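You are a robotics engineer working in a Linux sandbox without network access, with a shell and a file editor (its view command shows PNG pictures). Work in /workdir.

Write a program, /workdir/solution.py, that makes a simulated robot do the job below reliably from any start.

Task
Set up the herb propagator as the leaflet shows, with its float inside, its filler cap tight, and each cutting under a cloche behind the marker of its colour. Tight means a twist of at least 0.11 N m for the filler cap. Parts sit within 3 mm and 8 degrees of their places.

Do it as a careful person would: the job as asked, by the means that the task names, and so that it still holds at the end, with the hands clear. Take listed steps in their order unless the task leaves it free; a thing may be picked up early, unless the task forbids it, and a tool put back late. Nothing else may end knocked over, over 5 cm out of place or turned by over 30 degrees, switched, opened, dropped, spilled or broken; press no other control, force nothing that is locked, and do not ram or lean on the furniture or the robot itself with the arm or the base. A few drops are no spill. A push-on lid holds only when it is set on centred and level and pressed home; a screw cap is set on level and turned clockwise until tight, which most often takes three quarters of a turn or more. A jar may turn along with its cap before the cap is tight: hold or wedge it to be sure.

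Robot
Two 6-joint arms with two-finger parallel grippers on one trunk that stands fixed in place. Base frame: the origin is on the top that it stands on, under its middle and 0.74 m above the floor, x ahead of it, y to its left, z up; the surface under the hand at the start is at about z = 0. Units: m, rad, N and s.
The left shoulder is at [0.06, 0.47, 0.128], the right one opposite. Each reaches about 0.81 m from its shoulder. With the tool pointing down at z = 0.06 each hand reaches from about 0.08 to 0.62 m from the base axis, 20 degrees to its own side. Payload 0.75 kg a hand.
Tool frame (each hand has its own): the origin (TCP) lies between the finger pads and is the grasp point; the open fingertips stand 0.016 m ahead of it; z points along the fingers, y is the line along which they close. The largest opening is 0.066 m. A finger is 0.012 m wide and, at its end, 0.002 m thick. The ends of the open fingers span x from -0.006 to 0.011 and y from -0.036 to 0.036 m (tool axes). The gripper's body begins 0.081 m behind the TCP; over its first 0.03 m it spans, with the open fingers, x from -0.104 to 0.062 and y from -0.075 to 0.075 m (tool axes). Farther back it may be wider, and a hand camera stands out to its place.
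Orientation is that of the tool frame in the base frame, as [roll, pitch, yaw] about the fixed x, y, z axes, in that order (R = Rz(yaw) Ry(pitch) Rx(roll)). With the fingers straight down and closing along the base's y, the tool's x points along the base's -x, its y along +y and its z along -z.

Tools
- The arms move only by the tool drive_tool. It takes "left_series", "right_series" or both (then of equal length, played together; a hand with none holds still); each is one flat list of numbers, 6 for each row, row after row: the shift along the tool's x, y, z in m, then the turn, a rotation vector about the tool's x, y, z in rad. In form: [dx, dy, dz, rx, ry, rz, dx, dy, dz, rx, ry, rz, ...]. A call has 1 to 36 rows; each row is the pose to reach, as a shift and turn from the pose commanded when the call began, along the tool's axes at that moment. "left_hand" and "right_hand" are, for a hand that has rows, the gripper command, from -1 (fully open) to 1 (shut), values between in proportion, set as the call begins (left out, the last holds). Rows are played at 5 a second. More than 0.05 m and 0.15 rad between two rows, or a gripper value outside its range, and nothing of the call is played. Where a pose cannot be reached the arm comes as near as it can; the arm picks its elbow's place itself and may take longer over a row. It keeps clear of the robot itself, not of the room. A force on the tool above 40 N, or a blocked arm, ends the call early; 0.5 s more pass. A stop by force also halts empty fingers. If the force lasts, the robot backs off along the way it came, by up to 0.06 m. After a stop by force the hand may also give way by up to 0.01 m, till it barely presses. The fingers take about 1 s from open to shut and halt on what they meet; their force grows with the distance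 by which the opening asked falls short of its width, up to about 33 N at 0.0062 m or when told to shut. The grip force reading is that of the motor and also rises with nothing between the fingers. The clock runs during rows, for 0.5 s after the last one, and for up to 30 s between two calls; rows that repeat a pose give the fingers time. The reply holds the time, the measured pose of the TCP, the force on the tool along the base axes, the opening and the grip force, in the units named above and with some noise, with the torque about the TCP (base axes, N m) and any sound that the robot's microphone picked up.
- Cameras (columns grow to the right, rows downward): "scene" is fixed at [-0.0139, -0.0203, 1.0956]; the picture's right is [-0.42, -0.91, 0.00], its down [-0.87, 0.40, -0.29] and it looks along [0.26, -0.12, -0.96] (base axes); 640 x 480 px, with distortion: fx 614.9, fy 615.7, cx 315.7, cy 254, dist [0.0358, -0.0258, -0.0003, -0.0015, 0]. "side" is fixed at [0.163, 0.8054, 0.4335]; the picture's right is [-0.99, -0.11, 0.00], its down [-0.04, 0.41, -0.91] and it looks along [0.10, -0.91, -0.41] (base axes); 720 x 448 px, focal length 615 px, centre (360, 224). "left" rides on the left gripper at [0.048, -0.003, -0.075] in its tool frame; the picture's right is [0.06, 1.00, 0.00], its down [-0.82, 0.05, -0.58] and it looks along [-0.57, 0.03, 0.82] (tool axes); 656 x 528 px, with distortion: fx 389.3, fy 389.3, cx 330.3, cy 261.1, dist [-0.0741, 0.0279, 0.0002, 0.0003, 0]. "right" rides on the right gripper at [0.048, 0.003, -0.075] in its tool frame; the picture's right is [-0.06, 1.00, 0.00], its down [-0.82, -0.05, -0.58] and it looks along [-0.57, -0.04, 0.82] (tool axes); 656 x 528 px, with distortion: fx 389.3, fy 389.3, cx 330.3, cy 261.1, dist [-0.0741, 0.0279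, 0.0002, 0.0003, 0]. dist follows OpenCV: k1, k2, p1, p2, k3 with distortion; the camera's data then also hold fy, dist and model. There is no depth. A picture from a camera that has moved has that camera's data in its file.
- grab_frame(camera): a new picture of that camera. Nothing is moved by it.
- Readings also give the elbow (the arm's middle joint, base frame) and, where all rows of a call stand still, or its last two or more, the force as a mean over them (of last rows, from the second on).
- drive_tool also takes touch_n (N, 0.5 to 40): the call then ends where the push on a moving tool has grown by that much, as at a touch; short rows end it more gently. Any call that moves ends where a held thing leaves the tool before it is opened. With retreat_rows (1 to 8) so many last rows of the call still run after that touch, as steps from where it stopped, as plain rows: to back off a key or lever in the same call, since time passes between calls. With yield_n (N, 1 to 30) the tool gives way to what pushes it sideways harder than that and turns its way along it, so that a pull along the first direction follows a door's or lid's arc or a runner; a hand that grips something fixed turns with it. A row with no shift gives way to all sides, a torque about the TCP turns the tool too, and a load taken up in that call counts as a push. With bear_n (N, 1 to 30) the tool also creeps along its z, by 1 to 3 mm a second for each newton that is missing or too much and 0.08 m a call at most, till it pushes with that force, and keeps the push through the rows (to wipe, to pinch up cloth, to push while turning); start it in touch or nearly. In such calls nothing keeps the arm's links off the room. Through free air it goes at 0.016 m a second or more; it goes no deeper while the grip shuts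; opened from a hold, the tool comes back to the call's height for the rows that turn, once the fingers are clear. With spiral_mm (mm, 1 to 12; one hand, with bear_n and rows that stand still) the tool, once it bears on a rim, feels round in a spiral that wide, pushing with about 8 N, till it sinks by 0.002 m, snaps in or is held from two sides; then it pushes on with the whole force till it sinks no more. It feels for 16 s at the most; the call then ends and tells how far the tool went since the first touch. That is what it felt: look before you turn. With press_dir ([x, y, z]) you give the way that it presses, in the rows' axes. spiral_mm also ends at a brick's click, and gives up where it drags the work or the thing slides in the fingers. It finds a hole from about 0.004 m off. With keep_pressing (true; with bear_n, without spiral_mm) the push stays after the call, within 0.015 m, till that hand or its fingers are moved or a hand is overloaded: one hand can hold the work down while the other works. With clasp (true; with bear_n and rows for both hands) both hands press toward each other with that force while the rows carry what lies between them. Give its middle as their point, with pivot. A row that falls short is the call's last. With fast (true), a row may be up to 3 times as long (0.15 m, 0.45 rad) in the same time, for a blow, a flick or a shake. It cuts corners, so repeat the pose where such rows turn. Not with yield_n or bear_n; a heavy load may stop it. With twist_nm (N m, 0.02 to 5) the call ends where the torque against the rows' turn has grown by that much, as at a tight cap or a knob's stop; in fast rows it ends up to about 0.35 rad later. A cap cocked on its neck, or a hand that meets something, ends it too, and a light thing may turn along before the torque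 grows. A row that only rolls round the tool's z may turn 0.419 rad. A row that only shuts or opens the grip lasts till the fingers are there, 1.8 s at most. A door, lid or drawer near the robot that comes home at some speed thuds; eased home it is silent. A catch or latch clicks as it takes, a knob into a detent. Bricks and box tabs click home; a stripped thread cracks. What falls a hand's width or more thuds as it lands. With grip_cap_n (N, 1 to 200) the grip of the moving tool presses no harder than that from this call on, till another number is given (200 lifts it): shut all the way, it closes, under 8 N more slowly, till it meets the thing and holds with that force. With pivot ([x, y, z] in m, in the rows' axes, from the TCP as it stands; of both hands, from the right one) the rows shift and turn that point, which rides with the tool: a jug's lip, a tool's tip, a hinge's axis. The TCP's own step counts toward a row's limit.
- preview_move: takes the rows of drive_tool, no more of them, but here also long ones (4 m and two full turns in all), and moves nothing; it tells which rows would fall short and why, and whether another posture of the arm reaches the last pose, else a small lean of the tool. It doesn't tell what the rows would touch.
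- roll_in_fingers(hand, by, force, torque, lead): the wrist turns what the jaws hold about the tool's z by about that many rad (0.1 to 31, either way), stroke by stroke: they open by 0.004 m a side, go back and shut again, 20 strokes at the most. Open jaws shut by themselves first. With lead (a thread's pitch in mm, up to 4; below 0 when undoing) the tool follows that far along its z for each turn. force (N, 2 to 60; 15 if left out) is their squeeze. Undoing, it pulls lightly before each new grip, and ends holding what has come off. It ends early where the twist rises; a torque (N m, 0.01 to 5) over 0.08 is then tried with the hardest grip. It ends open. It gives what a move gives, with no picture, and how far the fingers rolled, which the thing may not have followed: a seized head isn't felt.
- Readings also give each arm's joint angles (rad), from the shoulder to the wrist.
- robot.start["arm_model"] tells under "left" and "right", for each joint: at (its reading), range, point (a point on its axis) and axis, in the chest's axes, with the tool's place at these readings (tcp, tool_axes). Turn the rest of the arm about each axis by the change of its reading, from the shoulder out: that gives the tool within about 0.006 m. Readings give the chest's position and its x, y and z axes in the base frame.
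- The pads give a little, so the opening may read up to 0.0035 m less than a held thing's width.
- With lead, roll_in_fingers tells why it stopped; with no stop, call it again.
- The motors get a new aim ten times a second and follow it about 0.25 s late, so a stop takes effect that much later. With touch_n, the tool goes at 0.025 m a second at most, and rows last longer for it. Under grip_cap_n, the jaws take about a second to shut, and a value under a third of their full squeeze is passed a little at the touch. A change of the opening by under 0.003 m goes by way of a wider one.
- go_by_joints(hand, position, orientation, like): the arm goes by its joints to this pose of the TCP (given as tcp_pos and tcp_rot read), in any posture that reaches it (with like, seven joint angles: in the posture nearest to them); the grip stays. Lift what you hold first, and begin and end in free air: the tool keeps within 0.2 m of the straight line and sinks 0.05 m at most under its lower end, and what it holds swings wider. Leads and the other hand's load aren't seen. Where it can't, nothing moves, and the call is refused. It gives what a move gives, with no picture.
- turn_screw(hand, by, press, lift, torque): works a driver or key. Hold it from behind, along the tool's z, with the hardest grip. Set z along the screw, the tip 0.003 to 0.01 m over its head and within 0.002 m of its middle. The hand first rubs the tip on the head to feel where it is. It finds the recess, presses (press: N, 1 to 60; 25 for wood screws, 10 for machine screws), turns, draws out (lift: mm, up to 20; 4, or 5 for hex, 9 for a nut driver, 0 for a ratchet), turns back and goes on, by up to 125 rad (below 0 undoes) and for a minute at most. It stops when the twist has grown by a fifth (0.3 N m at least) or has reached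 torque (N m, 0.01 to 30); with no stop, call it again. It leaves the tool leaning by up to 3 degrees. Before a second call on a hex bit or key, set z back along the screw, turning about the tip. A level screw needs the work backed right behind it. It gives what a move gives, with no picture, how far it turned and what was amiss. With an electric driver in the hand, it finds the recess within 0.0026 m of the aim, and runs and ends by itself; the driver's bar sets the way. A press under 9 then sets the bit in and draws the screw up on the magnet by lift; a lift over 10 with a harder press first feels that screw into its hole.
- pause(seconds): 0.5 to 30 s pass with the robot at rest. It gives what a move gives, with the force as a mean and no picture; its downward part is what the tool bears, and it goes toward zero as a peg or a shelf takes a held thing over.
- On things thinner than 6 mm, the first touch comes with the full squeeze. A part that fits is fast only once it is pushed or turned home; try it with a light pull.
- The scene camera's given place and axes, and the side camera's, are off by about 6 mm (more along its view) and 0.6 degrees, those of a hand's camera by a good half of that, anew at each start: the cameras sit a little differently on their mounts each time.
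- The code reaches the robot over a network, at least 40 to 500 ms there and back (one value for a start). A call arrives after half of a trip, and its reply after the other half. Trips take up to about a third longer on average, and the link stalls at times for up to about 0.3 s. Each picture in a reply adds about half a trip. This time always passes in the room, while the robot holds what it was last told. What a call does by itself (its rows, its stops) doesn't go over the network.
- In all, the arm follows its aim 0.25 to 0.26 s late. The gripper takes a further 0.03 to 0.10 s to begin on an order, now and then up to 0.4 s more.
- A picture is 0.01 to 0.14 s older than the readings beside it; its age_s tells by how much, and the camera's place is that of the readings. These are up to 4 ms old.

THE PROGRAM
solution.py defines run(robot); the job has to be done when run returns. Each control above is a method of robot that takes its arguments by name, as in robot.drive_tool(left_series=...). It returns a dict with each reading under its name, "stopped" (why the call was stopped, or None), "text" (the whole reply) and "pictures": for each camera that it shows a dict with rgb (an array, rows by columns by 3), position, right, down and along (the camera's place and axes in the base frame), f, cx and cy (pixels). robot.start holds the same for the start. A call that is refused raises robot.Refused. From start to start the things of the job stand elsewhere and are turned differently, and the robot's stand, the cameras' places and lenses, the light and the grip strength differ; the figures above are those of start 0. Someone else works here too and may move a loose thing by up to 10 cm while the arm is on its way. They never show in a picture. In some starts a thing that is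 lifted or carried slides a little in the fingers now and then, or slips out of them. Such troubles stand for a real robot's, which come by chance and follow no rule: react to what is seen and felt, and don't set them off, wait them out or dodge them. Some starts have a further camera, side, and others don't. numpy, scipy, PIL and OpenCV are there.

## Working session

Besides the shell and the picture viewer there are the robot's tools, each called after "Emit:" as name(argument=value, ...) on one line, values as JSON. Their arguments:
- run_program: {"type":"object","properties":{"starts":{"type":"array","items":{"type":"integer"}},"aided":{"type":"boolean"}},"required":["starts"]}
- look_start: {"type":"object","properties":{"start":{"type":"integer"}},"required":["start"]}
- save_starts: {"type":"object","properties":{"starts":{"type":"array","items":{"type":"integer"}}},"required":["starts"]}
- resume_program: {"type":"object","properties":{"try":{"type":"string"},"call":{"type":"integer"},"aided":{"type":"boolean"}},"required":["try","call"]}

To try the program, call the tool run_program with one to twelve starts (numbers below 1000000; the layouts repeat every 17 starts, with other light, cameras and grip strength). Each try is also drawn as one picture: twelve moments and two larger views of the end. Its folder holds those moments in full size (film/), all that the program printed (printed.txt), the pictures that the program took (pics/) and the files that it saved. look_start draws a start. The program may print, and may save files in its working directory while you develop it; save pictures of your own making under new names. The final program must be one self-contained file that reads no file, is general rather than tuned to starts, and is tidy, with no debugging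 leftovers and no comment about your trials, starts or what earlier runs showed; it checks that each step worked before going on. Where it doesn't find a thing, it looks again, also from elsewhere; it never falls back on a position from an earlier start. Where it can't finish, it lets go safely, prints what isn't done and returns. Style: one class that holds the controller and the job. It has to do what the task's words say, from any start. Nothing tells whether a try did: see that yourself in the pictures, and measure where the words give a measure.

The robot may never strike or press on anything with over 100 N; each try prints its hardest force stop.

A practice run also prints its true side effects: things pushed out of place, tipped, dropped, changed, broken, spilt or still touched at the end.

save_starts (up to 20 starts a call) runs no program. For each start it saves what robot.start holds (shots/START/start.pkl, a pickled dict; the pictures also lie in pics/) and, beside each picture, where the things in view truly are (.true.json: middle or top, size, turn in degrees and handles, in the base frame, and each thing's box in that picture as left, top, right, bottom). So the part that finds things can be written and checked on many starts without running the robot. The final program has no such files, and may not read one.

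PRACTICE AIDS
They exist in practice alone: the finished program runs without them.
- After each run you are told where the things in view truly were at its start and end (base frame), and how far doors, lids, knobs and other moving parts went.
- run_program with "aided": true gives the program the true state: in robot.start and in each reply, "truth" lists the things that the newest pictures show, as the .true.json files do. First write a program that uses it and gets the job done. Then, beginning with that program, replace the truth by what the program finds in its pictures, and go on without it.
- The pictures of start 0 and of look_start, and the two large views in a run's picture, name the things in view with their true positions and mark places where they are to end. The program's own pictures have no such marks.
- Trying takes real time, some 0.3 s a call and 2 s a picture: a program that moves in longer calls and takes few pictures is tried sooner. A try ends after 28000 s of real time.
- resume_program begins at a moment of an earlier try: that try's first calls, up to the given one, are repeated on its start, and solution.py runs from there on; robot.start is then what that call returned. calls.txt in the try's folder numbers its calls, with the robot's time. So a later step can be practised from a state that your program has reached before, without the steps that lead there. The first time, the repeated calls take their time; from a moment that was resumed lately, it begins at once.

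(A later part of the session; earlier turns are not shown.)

View /workdir/runs/047_start1009/film.png

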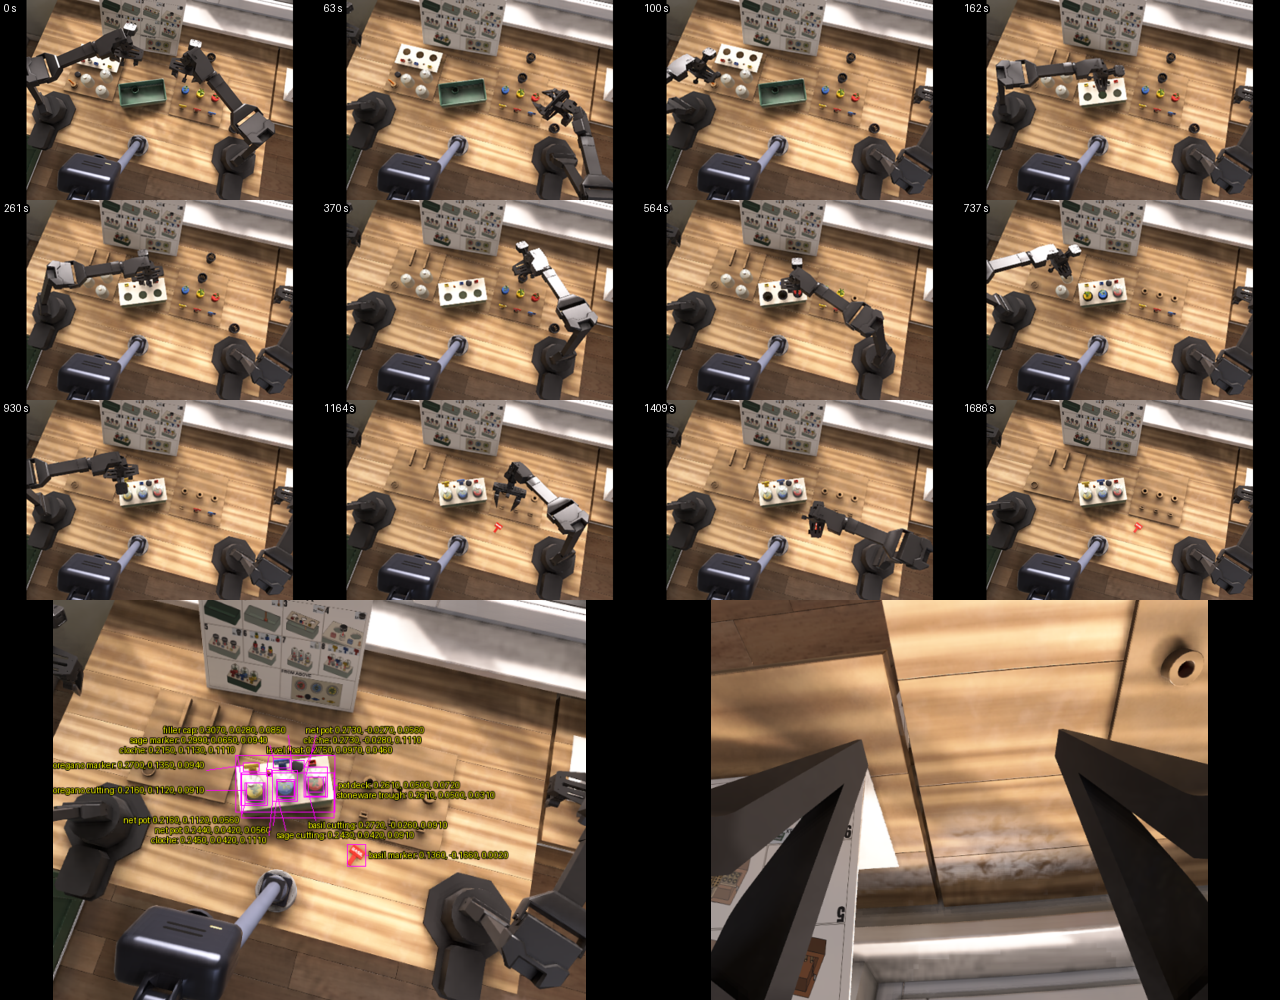

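```bash
cd /workdir; cmp solution.py dev/prog.py && cmp solution.py tmp/prog_047.py && echo same; wc -l solution.py src/*; ls runs | tail -15
```

```text
same
  1927 solution.py
   276 src/a_geometry.py
   185 src/b_models.py
   372 src/c_vision.py
    72 src/d_reach.py
   277 src/e_filter.py
   185 src/f_motion.py
   137 src/g_plan.py
   423 src/h_job.py
  3854 total
046_start167
046_start169
046_start175
047_start1003
047_start1004
047_start1005
047_start1006
047_start1007
047_start1008
047_start1009
047_start1010
047_start1011
047_start1012
047_start1013
047_start1014
```

```bash
cd /workdir; cat src/g_plan.py
```

```text
    # ------------------------------------------------------------ planning

    def seats(self, thing):
        """What a part is to sit on, and its poses there, each with a cost."""
        if thing.kind == "float":
            return self.trough, [(shift(*np.r_[WELL, 5.5] * MM), 0)]
        if thing.kind == "deck":
            return self.trough, [(shift(z=DECK_TOP), 0)]
        if thing.kind == "cap":
            return self.deck, [(shift(*np.multiply(NECK, MM), height), 0) for height in (CAP_LOOSE, CAP_TIGHT)]
        if thing.kind == "marker":
            seat = shift(STATIONS[thing.colour] * MM, MARKER_ROW * MM)
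            return self.deck, [(seat, 0), (seat @ turn("z", np.pi), 8)]
        taken = [other.pose[0, 3] for other in self.all_of(thing.kind) if other.installed and other is not thing]
        free = [x * MM for colour, x in STATIONS.items()
                if thing.colour in (None, colour) and all(abs(x * MM - other) > 0.03 for other in taken)]
        depth = {"pot": 36.3, "cutting": 14, "cloche": 0}[thing.kind]
        return self.deck, [(shift(x, POT_ROW * MM, -depth * MM), 0) for x in free]

    def stances(self, thing, pose, rise):
        """The cheapest stance for each arm and kind of hold in which a thing at a pose is held and lifted."""
        built = [other for other in self.things if other.installed and other is not thing]
        loose = self.obstacles(self.arms[0], [thing, *built, *self.arms])
        firm = np.vstack([carry(pose, thing.shape.skin)] + [carry(self.where(one), one.shape.skin) for one in built])
        local, obstacles = carry(invert(pose), firm), []
        for grip_ in thing.grips:
            away = norm(local - np.array(grip_.at) * MM, axis=1)
            touchable = (away < grip_.width / 2 + 0.012) | ((away < 0.06) & (local[:, 2] < grip_.floor * MM))
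            obstacles.append(np.vstack([loose, firm[~touchable]]))
        floor, options = carry(pose, thing.shape.skin)[:, 2].min(), []
        for hold, arm in itertools.product(holds_of(thing, pose), self.arms):
            tool = pose @ hold.pose
            postures = [self.joints_for(arm, tool)]
            least, slope = 0.02 if hold.grace else 0.06, abs(tool[2, 1])
            lowest = carry(tool, FINGER[0].hull)[:, 2].min() - slope * (hold.grip.width + FINGER_PLAY) / 2
            if joint_room(postures[0]) < least or lowest < floor - 3 * MM * hold.grace:
                continue
            postures += [self.joints_for(arm, tool @ shift(z=-LOOK_BACK)), self.joints_for(arm, shift(z=rise) @ tool)]
            room = min(map(joint_room, postures))
            if room >= least:
                failures = sum(kinship(tool, old) for old in self.failed_stances)
                cost = (hold.cost / 2 + 0.8 * angle_between(tool[:3, 2], -Z) ** 2 + ramp(room, 0.35, 0.06)
                        + slope ** 2 + 0.03 * abs(postures[0][5]) + 1.5 * failures)
                options.append(Record(cost=cost, arm=arm, hold=hold, pose=pose, postures=postures))
        best = {}
        for option in sorted(options, key=cost_of):
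            key = option.arm.name, *option.hold.key
            if key in best and best[key].cost <= option.cost:
                continue
            gap = min(self.clearance(option.arm, joints, option.hold.grip.width + FINGER_PLAY, obstacles[key[1]])
                      for joints in option.postures[:2])
            option.cost += 2.5 * ramp(gap, 0.02, MM) ** 2
            if gap > (-3 * MM if option.hold.grace else MM):
                best[key] = min(option, best.get(key, option), key=cost_of)
        return best

    @staticmethod
    def carries(thing, picks, places, support, extra, final=True):
        """The ways to take a thing in one of some stances and to put it down in one of the others."""
        for key in picks.keys() & places.keys():
            pick, place = picks[key], places[key]
            if place.hold.grip.final or not final:
                yield Record(cost=pick.cost + place.cost + extra, thing=thing, arm=pick.arm, hold=pick.hold,
                             goal=place.pose @ turn("z", place.hold.bearing - pick.hold.bearing),
                             support=support, final=final)

    def picks(self, thing):
        if thing.hold:
            key = thing.holder.name, thing.hold.key[0], "held", 0
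            return {key: Record(cost=0.0, arm=thing.holder, hold=Record(bearing=0.0))}
        return self.stances(thing, self.where(thing), self.lift_of(thing))

    def stopovers(self, thing):
        """Supports and poses where a part can wait for a new grip, the handiest first.

        These are open places on the bare table and, for a marker, first the others' empty sockets.
        """
        if thing.kind == "marker":
            yield self.deck, [self.where(self.deck) @ seat for other in self.all_of("marker")
                              if not other.installed and other is not thing for seat, _ in self.seats(other)[1]]
        others = self.obstacles(self.arms[0], [thing, *self.arms])
        spots = np.array(list(itertools.product(np.arange(0.08, 0.58, 0.02), np.arange(-0.56, 0.57, 0.02))))
        room = cKDTree(others[others[:, 2] < 0.15, :2]).query(spots)[0]
        usable = (room > thing.shape.radius + 0.02) & (cKDTree(self.boards[:, :2]).query(spots)[0] > 0.055)
        reach, away = norm(np.abs(spots) - shoulder(1)[:2], axis=1), norm(spots - self.middle(thing)[:2], axis=1)
        merit = 6 * np.minimum(room, 0.13) - 2 * np.abs(reach - 0.35) - 0.5 * away
        while usable.any():
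            spot = spots[np.argmax(np.where(usable, merit, -np.inf))]
            usable &= norm(spots - spot, axis=1) > 0.12
            yield None, [shift(*spot, -rest.height) @ turn("z", yaw * DEG) @ rest.pose
                         for rest in thing.rests if rest.steady for yaw in rest.yaws[::2]]

    def foremost(self, things):
        """Those of some like parts that should go next.

        One that has been handled may be in the way of the others. The marker with the farthest
        socket may have to change hands in a nearer one.
        """
        things = [thing for thing in things if thing.carried] or things
        if things[0].kind != "marker":
            return things
        base = carry(invert(self.where(self.deck)), shoulder(self.nearest_arm(self.tray[:3, 3]).side))
        return [max(things, key=lambda marker: abs(STATIONS[marker.colour] * MM - base[0]))]

    def plan(self, things):
        """The best next carry for one of the things: into its seat or, failing that, to where it can be regripped."""
        plans, known, ends = [], {}, []
        for thing in things:
            support, seats = self.seats(thing)
            if thing.name not in known:
                known[thing.name] = [(self.stances(thing, self.where(support) @ seat, thing.halts[0] + HOVER), cost)
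                                     for seat, cost in seats[:1 if thing.round else 2]]
            picks = self.picks(thing)
            ends.append((thing, picks))
            for places, cost in known[thing.name]:
                plans += self.carries(thing, picks, places, support, cost + (thing.misses if thing.hold else 0))
        for thing, picks in ends:
            least = min(map(cost_of, picks.values()), default=np.inf)
            for count, (stand, poses) in enumerate(self.stopovers(thing)):
                if min(map(cost_of, plans), default=np.inf) <= least + 4 + count / 2:
                    break
                for pose in poses:
                    midway = self.stances(thing, pose, 0.03)
                    onward = [carry_.cost for places, cost in known[thing.name]
                              for carry_ in self.carries(thing, midway, places, support, cost)]
                    if onward:
                        plans += self.carries(thing, picks, midway, stand, min(onward) + 1.5, final=False)
        if not plans:
            for thing in things:
                thing.confirmed, thing.judged = bool(thing.hold), False
            raise RuntimeError(f"no hand can bring the {things[0].name} to its place")
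        return min(plans, key=cost_of)

    @staticmethod
    def lift_of(thing):
        return max(0.03, thing.halts[0] + 5 * MM if thing.holder else 0)
```

```bash
cd /workdir; cat src/h_job.py | head -420
```

```text
    # ------------------------------------------------------------ handling

    def advance(self, arm, goal):
        """Feels its way to a pose in short steps; gives the distance that is left where it is held up."""
        way = goal[:3, 3] - self.where(arm)[:3, 3]
        left, way, stalls = norm(way), unit(way), 0
        while left > 0.7 * MM and stalls < 2:
            stride = min(left, 4.5 * MM)
            self.step(arm, shift(*way * (stride - left)) @ goal)
            gain = left - way @ (goal[:3, 3] - self.where(arm)[:3, 3])
            left, stalls = left - gain, stalls + 1 if gain < 0.3 * stride else 0
            if arm.force[2] > FIRM_TOUCH:
                break
        return left

    def withdraw(self, arm, way):
        """Moves the hand along a way, in short steps at first, so that nothing jams or is dragged along."""
        start = self.where(arm)
        for length in (3 * MM, 8 * MM, norm(way)):
            self.step(arm, shift(*length * unit(way)) @ start)

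    @contextlib.contextmanager
    def trying(self, tool):
        """Notes the stance if the work in it fails, so that the next plan prefers another."""
        self.failed_stances.append(tool)
        yield
        self.failed_stances.pop()

    def close_in(self, arm, thing, hold):
        """Brings the open fingers round a thing, checking on the way that it is still there.

        Round something thin, they may come down on the table early.
        """
        def before(distance):
            return self.where(thing) @ hold.pose @ shift(z=-distance)

        self.park(self.other(arm))
        planned = self.middle(thing)
        self.travel(arm, self.joints_for(arm, before(LOOK_BACK)), hold.grip.width + FINGER_PLAY)
        self.ensure_reach(arm, before(-2 * MM), shift(z=0.03) @ before(0))
        for _ in range(2):
            self.look(arm.camera, thing)
            if not thing.confirmed or norm(self.middle(thing) - planned) > 8 * MM:
                raise RuntimeError(f"the {thing.name} isn't where it was")
            arm.engaged = True
            self.settle(arm, before(0.024), MM)
        deeper = 2 * MM if hold.grip.bite < 2 else 0
        if self.advance(arm, before(-deeper)) > (8 if hold.grip.bite < 3 else 3) * MM:
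            thing.confirmed = False
            raise RuntimeError(f"the fingers met something on their way to the {thing.name}")

    def fetch(self, arm, thing, hold):
        self.close_in(arm, thing, hold)
        self.set_fingers(arm, 0, grip_cap_n=SQUEEZE.get(thing.kind, 18))
        arm.grasp = arm.opening
        if not -4 * MM < arm.grasp - hold.grip.width < 3 * MM:
            self.set_fingers(arm, max(hold.grip.width, arm.grasp) + FINGER_PLAY)
            thing.confirmed = False
            raise RuntimeError(f"the fingers closed to {arm.grasp / MM:.1f} mm on the {thing.name}")
        lift, held = self.lift_of(thing), invert(self.where(arm)) @ self.where(thing)
        pinch = carry(held @ hold.pose, (FINGERTIP - hold.grip.bite) * MM * Z)
        squared = from_twist(np.r_[pinch * (1, 0, 1), np.cross(held[:3, :3] @ hold.pose[:3, 1], Y)])
        self.assume(thing, arm, squared @ shift(*-pinch) @ held, MM, 0.025)
        arm.load, thing.hold, thing.carried, thing.misses = thing, hold, True, 0
        self.withdraw(arm, lift * Z)
        arm.engaged = False
        self.watch_load(arm)

    def watch_load(self, arm):
        """Measures how the load sits in the fingers; if it has swung there, the carry needs a new plan."""
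        thing, axis = arm.load, arm.load.pose[:3, 2]
        thing.misses = 0 if self.look(arm.camera, thing).shows(thing) else thing.misses + 1
        if angle_between(axis, thing.pose[:3, 2]) > 12 * DEG:
            raise RuntimeError(f"the {thing.name} has swung in the fingers")

    def deliver(self, arm, support, goal):
        """Lowers the load to a pose, which goes with its support's, and lets go of it if it has got there."""
        thing, seat = arm.load, invert(self.where(support)) @ goal

        def above(height):
            return shift(z=height) @ self.where(support) @ seat @ invert(thing.pose)

        def centre(height, tolerance):
            self.watch_load(arm)
            if support and not support.confirmed:
                raise RuntimeError(f"the {support.name} isn't where it was")
            arm.engaged = True
            self.settle(arm, above(height), tolerance)

        self.park(self.other(arm))
        self.travel(arm, self.joints_for(arm, above(thing.halts[0] + HOVER)))
        self.ensure_reach(arm, above(-2 * MM))
        for _ in range(2):
            centre(thing.halts[0], 0.8 * MM)
        for halt in thing.halts[1:]:
            if support and self.advance(arm, above(halt + MM)) < 2 * MM:
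                centre(halt, 0.5 * MM)
        left = self.advance(arm, above(-1.5 * MM))
        if thing.kind != "cutting":
            self.loosen(thing, 0.5 * MM, min(0.05, MM / thing.shape.radius))
            self.look(arm.camera, thing)
        if support and (left > thing.drop + 2 * MM or angle_between(self.where(thing)[:3, 2], Z) > 7 * DEG):
            self.loosen(thing, 2 * MM, 0.05)
            raise RuntimeError(f"the {thing.name} doesn't go into its place")
        self.hand_over(thing, support)
        self.loosen(thing, 1.5 * MM, min(0.05, 2 * MM / thing.shape.radius))
        self.let_go(arm)

    def let_go(self, arm):
        """Opens the fingers, taking the pressure off first so that they drag nothing along."""
        if arm.force[2] > FIRM_TOUCH / 2:
            self.drive(arm, [arm.joints - joint_loads(arm.joints)[0]])
        raised, wide = self.joints_for(arm, shift(z=5 * MM) @ self.where(arm)), arm.opening + 2 * FINGER_PLAY
        roomy = self.clearance(arm, raised, wide, self.obstacles(arm)) > 3 * MM
        arm.load.hold = arm.load = None
        self.set_fingers(arm, wide if roomy else wide - FINGER_PLAY)
        self.back_off(arm)

    def back_off(self, arm):
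        """Draws the hand straight back, or its load up. What it has touched may have shifted the deck a little."""
        arm.engaged = False
        self.loosen(self.deck, [0.4 * MM, 0.4 * MM, 0], [0, 0, 0.004])
        way = (arm.load.halts[0] + HOVER) * Z if arm.load else -LOOK_BACK * self.where(arm)[:3, 2]
        for share in (1, 0.5):
            if joint_room(self.joints_for(arm, shift(*share * way) @ self.where(arm))) > 0:
                self.withdraw(arm, share * way)
                break

    def misfit(self, thing):
        """How far a part is from its seat, as a share of what is allowed. The deck is in if it lies low and level."""
        support, seats = self.seats(thing)
        pose, shares = self.relative(support, thing)[0], []
        for seat, _ in seats:
            off = carry(pose, thing.shape.middle) - carry(seat, thing.shape.middle)
            off[2] -= np.clip(off[2], -2.5 * MM, MM)
            tilt = angle_between(pose[:3, 2], Z)
            turned = tilt if thing.round else norm(between(seat, pose)[3:])
            if thing is self.deck:
                off, turned = off * (0.3, 0.3, 2), max(turned, 5 * tilt)
            shares.append(max(norm(off) / (3 * MM), turned / (8 * DEG)))
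        return min(shares)

    def verify(self, thing, arm, spare=0.0):
        """Measures a part in its seat, from further sides while there is doubt.

        Nothing centres a cloche, so it has to leave a share of what is allowed to `spare`. A marker's
        socket lets it lean nearly as far as is allowed and no farther, so it only has to be in there.
        A cutting that sits askew shows it best from straight above.
        """
        allowed = {"cloche": 1 - spare, "marker": 1.6}.get(thing.kind, 1)
        thing.installed, thing.judged = False, True
        self.hand_over(thing, self.seats(thing)[0])
        sightings = self.look(arm.camera, thing).shows(thing)
        for slant in np.array([0 if thing.kind == "cutting" else 35, 35, 35]) * DEG:
            if sightings >= 2 and not allowed - 0.3 < self.misfit(thing) < allowed + 1:
                break
            sightings += self.inspect(self.middle(thing), 0.13 + thing.shape.radius, arm, thing, slant).shows(thing)
        if not sightings:
            self.account_for(thing)
        elif self.misfit(thing) > allowed:
            raise RuntimeError(f"the {thing.name} doesn't sit right")
        thing.installed = True
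        if thing is self.deck:
            self.hand_over(self.deck, None)
            self.assume(self.trough, self.deck, shift(z=-DECK_TOP), 0.5 * MM, 0.003)

    def account_for(self, thing):
        """Searches all over for a part that doesn't show in its seat; if it is nowhere else, it is in there."""
        support = self.seats(thing)[0]
        pose = self.relative(support, thing)[0]
        self.lose(thing)
        self.survey([thing])
        if thing.found:
            raise RuntimeError(f"the {thing.name} isn't where it was put")
        print(f"The {thing.name} was put in its place, but the pictures don't confirm it.")
        self.assume(thing, support, pose, MM, 0.01)
        thing.found = thing.confirmed = True

    def lose(self, thing):
        self.hand_over(thing, None)
        thing.found = thing.confirmed = thing.judged = thing.installed = False

    def note_fall(self, thing):
        """A part that slipped out over its seat is looked for there first."""
        support, seats = self.seats(thing)
        fallen = self.relative(support, thing)[0]
        self.lose(thing)
        for seat, _ in seats[::-1]:
            if norm((fallen - seat)[:2, 3]) < 0.015:
                self.assume(thing, support, seat, 3 * MM, min(0.1, 3 * MM / thing.shape.radius))
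                thing.found = True

    def clear_hands(self):
        """After a mishap: sees what is still held and draws the hands away."""
        self.relax()
        for arm in self.arms:
            if self.has_dropped(arm):
                self.note_fall(arm.load)
                arm.load.hold = arm.load = None
            if arm.engaged:
                self.back_off(arm)

    # ------------------------------------------------------------ the job

    def nearest_arm(self, point):
        return min(self.arms, key=lambda arm: norm(point - shoulder(arm.side)))

    def survey(self, needed):
        """Looks about until the needed things, and all that are in doubt, have been seen twice alike."""
        lost = [self.middle(thing)[:2] for thing in needed if not thing.confirmed and self.prepared]
        places, tries = [*lost, None, *lost * 3, *SEARCH_SPOTS, None], []
        while True:
            doubtful = [thing for thing in self.things if thing.found and not thing.confirmed
                        and thing.kind != "leaflet" and tries.count(id(thing)) < 12]
            if doubtful:
                thing = min(doubtful, key=lambda thing: (thing is not self.trough, -self.middle(thing)[1]))
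                tries.append(id(thing))
                point = self.middle(thing)
                self.inspect(point, 0.2 + thing.shape.radius, self.nearest_arm(point), thing)
                if tries.count(id(thing)) % 4 == 0 and not thing.confirmed and not thing.installed:
                    self.lose(thing)
            elif all(thing.found for thing in needed) or not places:
                return
            elif (place := places.pop(0)) is None:
                self.park(*self.arms)
                self.look(self.scene)
            else:
                slant = (20 + self.prepared * (len(self.vantages) % 3) * 10) * DEG
                self.inspect(np.r_[place, 0.02], 0.34, self.nearest_arm(np.r_[place, 0]), None, slant)

    def study(self, arm, thing, count):
        """Looks at a large part from several sides, which pins down both the part and the arm's errors."""
        if not arm.gauged:
            self.covariance[arm.slot, arm.slot] += np.diag(JOINT_DOUBT ** 2) / 4
        for number in range(count):
            self.inspect(self.middle(thing), 0.26, arm, thing, (15 + number % 2 * 15) * DEG)
        arm.gauged = True

    def note_board(self, board):
        """Finds a board from the parts that stand as they were packed, and enters its holders as obstacles."""
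        packed, seen = np.transpose([(complex(x, y) * MM, complex(*self.where(thing)[:2, 3]))
                                     for kind, x, y in board.packed for thing in self.all_of(kind)])
        guesses = []
        for i, j in itertools.combinations(range(len(seen)), 2):
            yaw = np.angle(seen[j] - seen[i]) - np.angle(packed[j] - packed[i])
            origins = seen - packed * np.exp(1j * yaw)
            votes = ramp(np.abs(origins - origins[i]), 0.025, 0).sum()
            guesses.append((votes, shift(origins[i].real, origins[i].imag) @ turn("z", yaw)))
        pose = max(guesses, key=first_of)[1]
        self.fixtures.append((board.holders, pose))
        self.boards = np.vstack([self.boards, carry(pose, board.ground.skin)])
        return pose

    def prepare(self):
        self.survey(self.things)
        for thing in (self.trough, self.deck):
            if not thing.found:
                raise RuntimeError(f"the {thing.name} isn't to be seen")
        arm = self.nearest_arm(self.middle(self.deck))
        self.study(arm, self.deck, 3)
        self.study(arm, self.trough, 2)
        if not self.trough.confirmed or self.trough.well_votes < WELL_VOTES / 2:
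            raise RuntimeError("the trough's well doesn't show")
        self.tray, _ = map(self.note_board, BOARDS)
        self.prepared = self.trough.installed = True

    def face_markers(self):
        """A marker's outline doesn't tell its front, so it is taken to face as it was packed or set in."""
        for marker in self.all_of("marker"):
            stand = self.where(self.deck) if marker.carried else self.tray
            if not marker.holder and marker.pose[:3, 1] @ stand[:3, 1] < -0.5:
                self.assume(marker, None, marker.pose @ turn("z", np.pi), 2 * MM, 0.03)

    def install(self, waiting):
        """Carries one of the waiting parts to its place, or to where it can be gripped better."""
        waiting = [thing for thing in waiting if thing.hold] or waiting
        self.survey([self.trough, self.deck, *waiting])
        found = [thing for thing in waiting if thing.found]
        if not found:
            raise RuntimeError(f"the {waiting[0].name} isn't to be seen")
        self.face_markers()
        for thing in found:
            if not thing.hold and not thing.judged and self.misfit(thing) < 2:
                self.verify(thing, self.nearest_arm(self.middle(thing)), SPARE)
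                return
        plan = self.plan(self.foremost(found))
        arm, thing = plan.arm, plan.thing
        if not arm.gauged:
            self.study(arm, self.deck, 4)
        if not thing.hold:
            with self.trying(self.where(thing) @ plan.hold.pose):
                self.fetch(arm, thing, plan.hold)
        with self.trying(plan.goal @ invert(thing.pose)):
            self.deliver(arm, plan.support, plan.goal)
        if plan.final:
            thing.placings += 1
            self.verify(thing, arm, SPARE * max(5 - thing.placings, 0))
        else:
            thing.confirmed = False

    def roll_range(self, arm):
        """How far the last joint lets the hand roll freely round the cap, against and with the clock."""
        obstacles, ends = self.obstacles(arm, [self.cap, self.deck]), []
        for notch in np.outer([0.2, -0.2], arm.side * ROLL):
            joints = arm.joints
            for _ in range(8):
                further = joints + notch
                if joint_room(further) > 0.05 and self.clearance(arm, further, arm.opening, obstacles) > 0.01:
                    joints = further
            ends.append(joints[5])
        return ends

    def screw(self, arm, hold, angle):
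        """Turns the cap stroke by stroke, centred and bearing down; tells whether the twist stopped it twice."""
        cap, goal, stops = self.cap, self.cap_turned + angle, 0
        start, end = self.roll_range(arm)[::1 if angle > 0 else -1]
        for _ in range(20):
            self.drive(arm, [arm.command + (start - arm.command[5]) * ROLL])
            self.look(arm.camera, cap)
            tool = self.where(cap) @ hold.pose
            self.settle(arm, tool @ turn("z", between(tool, self.where(arm))[5]))
            self.set_fingers(arm, 0, grip_cap_n=26)
            self.step(arm, shift(z=-1.5 * MM) @ self.where(arm))
            before = arm.joints
            sunk = shift(z=arm.side * (end - start) * CAP_LEAD) @ self.where(arm)
            stroke = self.joints_for(arm, sunk) - before + (end - start) * ROLL
            slowly = list(np.linspace(arm.command, arm.command + stroke, ROWS + 1)[1:])
            reason = self.play(arm, slowly, twist_nm=CAP_TWIST if angle > 0 else 3 * CAP_TWIST)
            turned = arm.side * (before[5] - arm.joints[5])
            self.set_fingers(arm, hold.grip.width + FINGER_PLAY)
            self.cap_turned += turned
            cap.pose[2, 3] = np.clip(cap.pose[2, 3] - turned * CAP_LEAD, CAP_TIGHT, CAP_LOOSE)
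            self.loosen(cap, [0, 0, MM], 0.01)
            for body in (self.deck, self.trough):
                self.loosen(body, [MM, MM, 0], [0, 0, 0.01])
            if reason and "torque" not in reason:
                raise RuntimeError(f"the stroke on the cap was cut short ({reason.split(';')[0]})")
            stops = stops + 1 if reason else 0
            if stops == 2 or (goal - self.cap_turned) * angle <= 0:
                break
        return stops == 2

    def tighten(self):
        """Screws the cap down till the twist rises. If it doesn't come down, it is undone and set on anew."""
        cap = self.cap
        self.survey([self.deck])
        stances = [stance for stance in self.stances(cap, self.where(cap), 0).values() if stance.hold.key[1] == 0]
        if not stances:
            raise RuntimeError("no hand can turn the cap")
        stance = min(stances, key=lambda stance: stance.cost - 0.5 * stance.arm.gauged)
        arm = stance.arm
        if not arm.gauged:
            self.study(arm, self.deck, 4)
        self.hand_over(self.trough, None)
        with self.trying(self.where(cap) @ stance.hold.pose):
            self.close_in(arm, cap, stance.hold)
            stopped = self.screw(arm, stance.hold, 6 * np.pi)
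        self.back_off(arm)
        self.loosen(self.deck, MM, 0.01)
        self.verify(self.deck, arm)
        for _ in range(2):
            self.inspect(self.middle(cap), 0.15, arm, cap, 45 * DEG)
        if cap.pose[2, 3] > (CAP_LOOSE + CAP_TIGHT) / 2:
            self.close_in(arm, cap, stance.hold)
            self.screw(arm, stance.hold, -self.cap_turned - 1)
            self.cap_turned, cap.installed = 0.0, False
            raise RuntimeError("the cap doesn't come down on its thread")
        if not stopped:
            raise RuntimeError("the cap isn't tight yet")
        self.cap_tight = True

    def check_over(self):
        """Measures once more the parts that later work could have disturbed."""
        for thing in self.all_of("cloche") + self.all_of("marker"):
            arm = self.nearest_arm(self.middle(self.deck))
            self.loosen(thing, [MM, MM, 0.3 * MM], 0.01)
            view = self.inspect(self.middle(thing), 0.13 + thing.shape.radius, arm, thing, 30 * DEG)
            if not view.shows(thing) or self.misfit(thing) > 0.8:
                self.verify(thing, arm, SPARE)
        self.checked = True

    def undone(self):
        """What is still to do, in the leaflet's order, as pairs of a description and a step."""
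        steps = [] if self.prepared else [("find the parts", self.prepare)]
        for kind in ORDER:
            waiting = [thing for thing in self.all_of(kind) if not thing.installed]
            steps += [(f"put the {thing.name} in", functools.partial(self.install, waiting)) for thing in waiting]
            if kind == "cap" and not self.cap_tight:
                steps.append(("tighten the cap", self.tighten))
        return steps if self.checked else steps + [("check it all over", self.check_over)]

    def stand_down(self, arm):
        """Sets down what the hand still holds on whatever is under it, and takes the hand away."""
        with contextlib.suppress(RuntimeError, self.robot.Refused):
            if arm.load:
                self.advance(arm, shift(z=-self.where(arm)[2, 3]) @ self.where(arm))
        with contextlib.suppress(RuntimeError, self.robot.Refused):
            if arm.load:
                self.let_go(arm)
            elif arm.engaged:
                self.back_off(arm)
            self.park(arm)

    def work(self):
        for arm in self.arms:
            self.command_anew(arm, arm.home)
        effort = collections.Counter()
        while (steps := self.undone()) and effort[len(steps)] < PATIENCE:
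            looks = len(self.vantages)
            try:
                self.clear_hands()
                steps[0][1]()
            except (RuntimeError, ValueError, ArithmeticError, cv2.error, self.robot.Refused) as trouble:
                print(f"Setback: {trouble}.")
            effort[len(steps)] += 1 + (len(self.vantages) - looks) / 3
        for arm in self.arms:
            self.stand_down(arm)
        print(f"Not done: {', '.join(text for text, _ in steps)}." if steps else "The propagator is set up.")
```

```bash
cd /workdir; ls runs/047_start1009; cat runs/047_start1009/printed.txt | uniq -c | head -20; wc -l runs/047_start1009/calls.txt; grep -n "left the tool\|left the" runs/047_start1009/calls.txt | cut -c1-300; cat dev/raw.py
```

```text
calls.txt
film
film.png
pics
printed.txt
solution.py
      1 Setback: the right arm's move was cut short (stopped in row 1 (right hand): the held thing left the tool).
      1 Setback: the right arm's move was cut short (stopped in row 9 (right hand): the held thing left the tool).
     24 Setback: no hand can bring the red marker to its place.
      1 Not done: put the red marker in, check it all over.
953 runs/047_start1009/calls.txt
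"""raw.py run from to [cols] -- montage of a run's picture files."""
from PIL import Image,ImageDraw
import glob,sys
num=lambda f:int(f.split('/')[-1].split('_')[0])
fs=sorted([f for f in glob.glob(f'/workdir/runs/{sys.argv[1]}/pics/*.png') if int(sys.argv[2])<=num(f)<=int(sys.argv[3])],key=num)
n=int(sys.argv[4]) if len(sys.argv)>4 else 6; W=1380//n; H=W*528//656
im=Image.new('RGB',(n*W,(len(fs)+n-1)//n*H))
for i,f in enumerate(fs):
    im.paste(Image.open(f).resize((W,H)),(i%n*W,i//n*H)); ImageDraw.Draw(im).text((i%n*W+3,i//n*H+3),str(num(f)),fill='red')
im.save('/workdir/tmp/m.png')
```

```bash
cd /workdir; cat src/b_models.py src/d_reach.py
```

```text
# ---------------------------------------------------------------- the kit, the hand and the room

STATIONS = {"red": -75, "blue": 0, "yellow": 75}
POT_ROW, MARKER_ROW, NECK, WELL = 19, -40, (-37.5, -34), (37.5, -30)
DECK_TOP = 0.068
CAP_LOOSE, CAP_TIGHT, CAP_LEAD = 14.5 * MM, 9.5 * MM, 2.5 * MM / (2 * np.pi)
CAP_TWIST = 0.14
RARE = 0.2


def grip(at, width, bite, top, floor, closing=None, cost=0.0, leans=range(-130, 131, 10), final=True, across=1):
    """A place to pinch a part.

    The point `at` lies `bite` behind the fingertips and `across` along the tool's x. A leaning hand
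    holds higher, up to `top`, to keep its tips above `floor`. `closing` is the bearing of the line
    along which the fingers close, or None where the part is round. A grip that isn't `final` serves
    only to shift the part.
    """
    return Record(at=at, width=width * MM, bite=bite, top=top, floor=floor, closing=closing, cost=cost,
                  leans=leans, final=final, across=across)


def resting(tilt, height=4, wobble=0.03, rarity=0.0, axis="y", yaws=range(0, 360, 15), steady=False):
    """A way that a part may lie: tipped by so many degrees, its lowest point at a height over the table."""
    return Record(pose=turn(axis, tilt * DEG), height=height * MM, wobble=wobble, rarity=rarity, yaws=yaws,
                  steady=steady)


def part(kind, solids, paints, rests, grips=(), colour=None, round_=True, halts=(), drop=3, flaw=0.25, crisp=0.45):
    """A part, with its origin under its middle.

    `paints` weighs the colours by which it is found, the first being the main one. `halts` are the
    heights over its seat at which it is centred, just before it enters something, and from `drop`
    over its seat it slides home by itself. `flaw` is how far its edges may seem off, and `crisp`
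    the share of them that a good fit finds at the least.
    """
    shape = shape_of(solids)
    for rest in rests:
        centred = rest.pose @ shift(*-shape.middle)
        rest.pose = shift(z=rest.height - carry(centred, shape.skin)[:, 2].min()) @ centred
        if round_ and abs(centred[2, 2]) > 0.999:
            rest.yaws = [0]
    box = block(*np.c_[shape.skin.min(0), shape.skin.max(0)] / MM, "", 50)
    return Record(kind=kind, name=f"{colour} {kind}" if colour else kind, colour=colour, shape=shape, box=box,
                  paints=paints, rests=rests, grips=grips, round=round_, bulky=shape.radius > 0.1,
                  halts=np.multiply(halts, MM), drop=drop * MM, flaw=flaw * MM, crisp=crisp)


def walls(inset, zs, paint, pitch):
    """A band along the outline that the trough and the deck share."""
    x0, x1, y0, y1 = 113 + inset, 118 - inset, 54 + inset, 59 - inset
    spans = [((-x0, x0), (y0, y1)), ((-x0, x0), (-y1, -y0)), ((x0, x1), (-y0, y0)), ((-x1, -x0), (-y0, y0))]
    return [block(xs, ys, zs, paint, pitch) for xs, ys in spans]


def make_trough():
    """The glazed walls mirror the table, so only the rim's own contour and the well count as edges."""
    solids = [*walls(0.3, (59, 61), "rim", 5), *walls(0.35, (2, 59), "soft", 8),
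              block((-115, 115), (-56, 56), (3, 5), "green", 99),
              lathe([(18.2, 27.3), (16.5, 27.3)], "soft", 9, WELL),
              lathe([(16.5, 27.3), (15.2, 27.3)], "rim", 2, WELL)]
    return part("trough", solids, {"green": 1}, [resting(0, 2, 0.001)], round_=False, flaw=0.5, crisp=0.55)


def make_deck():
    """Its flanks are bright or dark as the light falls, so their edges don't count."""
    bores = [(x, POT_ROW, 21) for x in STATIONS.values()] + [(*WELL, 5.9)]
    solids = [block((-118, 118), (-59, 59), (-0.01, 0), "white", 6, bores), *walls(0, (-6, -0.02), "flank", 20),
              lathe([(11, 0), (11, 20), (7.9, 20)], "white", 3, NECK),
              lathe([(7.9, 20), (0, 20)], "plain", 9, NECK)]
    solids += [block((x - 9.6, x + 9.6), (MARKER_ROW - 5.6, MARKER_ROW + 5.6), (0, 15.8), colour)
               for colour, x in STATIONS.items()]
    grips = [grip((0, MARKER_ROW, 10), 11.2, 7, 13, 2, 90),
             grip((0, MARKER_ROW, 10), 19.2, 7, 13, 2, 0, cost=0.6),
             grip((*NECK, 12), 22, 9, 16, 2, 42, cost=0.9)]
    return part("deck", solids, {"white": 0.6, "red": 0.2, "yellow": 0.2}, [resting(0, 18, 0.08)], grips,
                round_=False, halts=[29], flaw=0.15, crisp=0.7)


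def make_float():
    solids = [lathe([(3.95, 18), (3.95, 79), (0, 79)], "orange", 2),
              lathe([(0, 18), (13.9, 18)], "bright"), lathe([(0, 0), (13.9, 0), (13.9, 17.9)], "wood")]
    grips = [grip((0, 0, 72), 8, 8, 75, 60), grip((0, 0, 64), 8, 2.5, 66, 58, cost=1)]
    rests = [resting(0, 6, steady=True), resting(97, 4, 0.1, 0.15, steady=True),
             *[resting(tilt, 8, 0.15, RARE) for tilt in (30, 50, 70)]]
    return part("float", solids, {"orange": 1}, rests, grips, halts=[28], drop=10)


def make_cap():
    solids = [lathe([(0, 0.5), (15.05, 0.5), (15.05, 13.2), (0, 13.2)], "black", 2.5)]
    return part("cap", solids, {"black": 1}, [resting(0, 6, steady=True), resting(90, rarity=0.15)],
                [grip((0, 0, 9), 30, 6, 12, 2.5)], halts=[13])


def make_pot():
    solids = [lathe([(0, 0.3), (16, 0.3), (20.5, 36.3), (24.5, 36.3), (24.5, 47.6), (0, 47.6)], "black")]
    grips = [grip((0, 0, 43.5), 49, 6, 45.5, 37), grip((0, 0, 42), 49, 9, 45.5, 35, cost=0.1)]
    rests = [resting(0, steady=True), resting(77, 4, 0.04, steady=True), resting(180, rarity=0.1)]
    return part("pot", solids, {"black": 1}, rests, grips, halts=[41], drop=14)


def make_cutting(colour):
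    """Its second shape, `potted`, is what shows of it over its pot's rim."""
    collar, top = (lathe([(0, z), (19.4, z), (19.4, 35.6), (0, 35.6)], colour) for z in (14.4, 24.8))
    stem = lathe([(0, 0), (1.8, 0), (1.8, 14.4)], "leaf")
    leaves = lathe([(4, 35.6), (5, 46), (14, 55), (13, 66), (0, 74)], "leaf")
    grips = [grip((0, 0, 31.5), 39, 5, 33.5, 25.5), grip((0, 0, 20), 39, 4, 20, 10, final=False)]
    rests = [resting(0, 10, 0.05), resting(100, 2, 0.12, steady=True),
             *[resting(tilt, 4, 0.1, 0.15) for tilt in (38, 140)]]
    cutting = part("cutting", [collar, stem, leaves], {colour: 0.75, "leaf": 0.25}, rests, grips, colour,
                   halts=[30, 14], drop=6)
    cutting.potted = shape_of([top, leaves])
    return cutting


def make_cloche():
    solids = [lathe([(28.8, 0), (28.8, 58.5), (26.6, 66), (16, 72.5), (0, 72.5)], "glass", 4),
              lathe([(7.85, 72.5), (7.85, 85.3), (0, 85.3)], "white")]
    grips = [grip((0, 0, 81), 16, 6, 84, 74.5, leans=range(-60, 61, 10))]
    rests = [resting(0, 6, 0.02, steady=True), resting(90, 4, 0.06, 0.1)]
    return part("cloche", solids, {"glass": 0.85, "white": 0.15}, rests, grips, halts=[67, 2.5])


def make_marker(colour):
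    """Lying flat, it is pinched by its edges with one corner of the fingertips, or drawn clear by its stem."""
    solids = [block((-18.85, 18.85), (-1.6, 1.6), (28.3, 51.3), colour, 2),
              block((-6.1, 6.1), (-1.6, 1.6), (1, 28.3), colour, 3),
              block((-6.1, 6.1), (-1.6, 1.6), (0, 1), colour, 0.6)]
    grips = [grip((0, 0, 44), 4, 9, 46, 28, 90), grip((0, 0, 43), 38, 8, 46, 28, 0, cost=0.3),
             *[grip((0, 0, 42), 38, 1.7, 42, 28, 0, cost=1.5, across=across) for across in (-0.7, 7)],
             grip((0, 0, 15), 12.2, 1.7, 15, 0, 0, cost=1.5, leans=(-110, -90, -70, 70, 90, 110), final=False)]
    rests = [resting(0, 8), resting(-90, 4, 0.08, 0.1, "x", steady=True), resting(72, 4, 0.15, RARE),
             *[resting(tilt, 4, 0.25, RARE, "x") for tilt in (-50, -130)]]
    return part("marker", solids, {colour: 1}, rests, grips, colour, round_=False, halts=[21], drop=8)


def make_leaflet():
    sheet = [(x + back, y, z) for back in (0, 3) for y in (-210, 210) for x, z in ((0, 2), (148, 258))]
    return part("leaflet", [wedge(sheet, "paper", 12)], {"paper": 1.2}, [resting(0, 2, 0.01, yaws=(-15, 0, 15))],
                round_=False, flaw=4, crisp=0.6)


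def make_kit():
    kit = [make_leaflet(), make_trough(), make_deck(), make_float()]
    kit += [make(colour) for make in (make_cutting, make_marker) for colour in STATIONS]
    return kit + [make() for make in (make_pot, make_cloche) for _ in STATIONS] + [make_cap()]


def finger_solids(half_opening, sign, paint="black"):
    tip = [(-16, 3.9, -25), (-1.7, 0, 15.3), (-20, 20, -25), (-1.7, 2.7, 15.3),
           (19, 3.9, -25), (8, 0, 15.3), (16.3, 20, -25), (8, 2.7, 15.3)]
    root = [(-28, 4, -75), (-24, 3.9, -25), (-28, 28, -75), (-24, 24, -25),
            (30, 4, -75), (26, 3.9, -25), (30, 28, -75), (26, 26, -25)]
    return [wedge([(x, sign * (y + half_opening / MM), z) for x, y, z in corners], colour, pitch)
            for corners, colour, pitch in ((tip, paint, 2), (root, "blind", 12))]


FINGER = finger_solids(0, 1)
HAND_BODY = [block((-36, 32), (-78, 78), (-98, -73), "blind", 15),
             block((30, 64), (-14, 14), (-93, -71), "blind", 15),
             block((-108, -30), (-27, 27), (-138, -98), "blind", 15),
             block((-38, 34), (-40, 40), (-230, -98), "blind", 15)]
HAND = shape_of(HAND_BODY)
HAND_CORNERS = np.vstack([solid.hull for solid in HAND_BODY])
LINK = shape_of([block((-35, 35), (-40, 40), (-300, 20), "blind", 20)])
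ROBOT_FEET = [shape_of([lathe([(110, 0), (110, 22), (65, 22), (65, 165), (0, 165)], "blind", 12, (60, y)),
                        block((-125, 0), (y - 55, y + 55), (0, 70), "blind", 20)]) for y in (470, -470)]
MAST = shape_of([lathe([(52, 0), (52, 30), (35, 80), (0, 80)], "blind", 10),
                 wedge([(x + back, y, z) for x in (-25, 25) for y in (-25, 25)
                        for back, z in ((0, 60), (-150, 500))], "blind", 15)])
SILL = shape_of([block((660, 700), (-800, 800), (60, 130), "paper", 25),
                 block((720, 730), (-800, 800), (0, 500), "paper", 100)])
FIXTURES = ROBOT_FEET + [MAST, SILL]
BOARDS = [
    Record(ground=block((-135, 135), (-50, 230), (0, 8), "", 25),
           packed=[("marker", x, 0) for x in (-75, 0, 75)] + [("cutting", x, 90) for x in (-80, 0, 80)],
           holders=shape_of([lathe([(15, 8), (15, 24), (0, 24)], "", 4, (x, 90)) for x in (-80, 0, 80)]
                            + [block((x - 10, x + 10), (-6, 6), (8, 24), "blind", 4) for x in (-75, 0, 75)])),
    Record(ground=block((-135, 135), (-215, 65), (0, 8), "", 25),
           packed=[("deck", 0, 0), ("float", -85, -175), ("cap", -85, -115),
                   ("cloche", 80, -185), ("cloche", -11, -146), ("cloche", 76, -97)],
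           holders=shape_of([lathe([(18.5, 8), (18.5, 16), (15.5, 16)], "", 4, (-85, -175))]
                            + [block((x - 5, x + 5), (-49, 49), (8, 24), "", 4) for x in (-40, 40)]))]


# ---------------------------------------------------------------- reach and clearance

ORDER = ("float", "deck", "cap", "pot", "cutting", "cloche", "marker")
FINGER_PLAY = 0.010
LOOK_BACK = 0.060
HOVER = 0.020
WELL_VOTES = 40
FIRM_TOUCH = 9
PATIENCE = 32
ROWS = 36
SPARE = 0.1
SQUEEZE = {"deck": 40}
SEARCH_SPOTS = [(0.3, -0.3), (0.15, -0.15), (0.48, -0.25), (0.45, -0.48), (0.24, -0.5), (0.36, -0.05),
                (0.18, 0.1), (0.25, 0.32), (0.42, 0.25), (0.4, 0.48)]
SIGHT_LINE = np.array([-np.sin(17 * DEG), 0, np.cos(17 * DEG)])


@functools.cache
def fingers(tenths_of_mm):
    return shape_of([solid for sign in (1, -1) for solid in finger_solids(tenths_of_mm * MM / 20, sign)])


def distance_to(solids, points):
    """The least distance from convex solids to the points, as far as it is under 5 cm."""
    least = 0.05
    for solid in solids:
        near = points[((points > solid.hull.min(0) - least) & (points < solid.hull.max(0) + least)).all(1)]
        least = (near @ solid.planes[:, :3].T + solid.planes[:, 3]).max(1).min(initial=least)
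    return least


def kinship(tool, other):
    """How alike two grasps are, from 0 to 1."""
    return (ramp(norm(tool[:3, 3] - other[:3, 3]), 0.03, 0.01) * ramp(abs(tool[:3, 1] @ other[:3, 1]), 0.7, 1)
            * ramp(tool[:3, 2] @ other[:3, 2], 0.7, 1))


def hold_pose(grip_, lean):
    """The pose of a tool that pinches along the x axis, seen from the part's foot under the grip."""
    height = np.clip(grip_.floor + grip_.bite * np.cos(lean) + 8 * abs(np.sin(lean)), grip_.at[2], grip_.top)
    return (shift(z=height * MM) @ turn("z", -np.pi / 2) @ turn("y", np.pi + lean)
            @ shift(-grip_.across * MM, 0, (grip_.bite - FINGERTIP) * MM))


def edge_on(thing, eye):
    """How nearly a point in a marker's frame sees it edge-on, from where it is hard to measure."""
    return ramp(abs(unit(eye - thing.shape.middle)[1]), 0.4, 0.1) if thing.kind == "marker" else 0


def holds_of(thing, pose):
    """The ways to pinch a thing at a pose from above; the hold that it is in already is judged with some grace."""
    spins = np.arange(0, 360, 15) * DEG + np.arctan2(pose[2, 1], pose[2, 0])
    ways = []
    for number, grip_ in enumerate(thing.grips):
        bearings = spins if thing.round else np.array([grip_.closing, grip_.closing + 180]) * DEG
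        ways += [(number, lean, shift(*np.multiply(grip_.at[:2], MM)), hold_pose(grip_, lean * DEG), bearings)
                 for lean in grip_.leans]
    if thing.hold:
        tool = invert(thing.pose)
        bearings = spins - np.arctan2(tool[1, 1], tool[0, 1]) if thing.round else [0]
        ways.append((thing.hold.key[0], "held", np.eye(4), tool, bearings))
    for number, lean, foot, tool, bearings in ways:
        grace, steepest = lean == "held", 0.75 if thing.round or not thing.grips[number].final else 0.3
        for index, bearing in enumerate(bearings):
            turned = foot @ turn("z", bearing) @ tool
            _, slope, rise, _ = pose[2] @ turned
            if abs(slope) < steepest and rise < (-0.4 if grace else -0.49):
                yield Record(key=(number, lean, 0 if thing.round else index), grip=thing.grips[number],
                             cost=thing.grips[number].cost + edge_on(thing, carry(turned, HAND_CAMERA)),
                             bearing=bearing, pose=turned, grace=grace)
```

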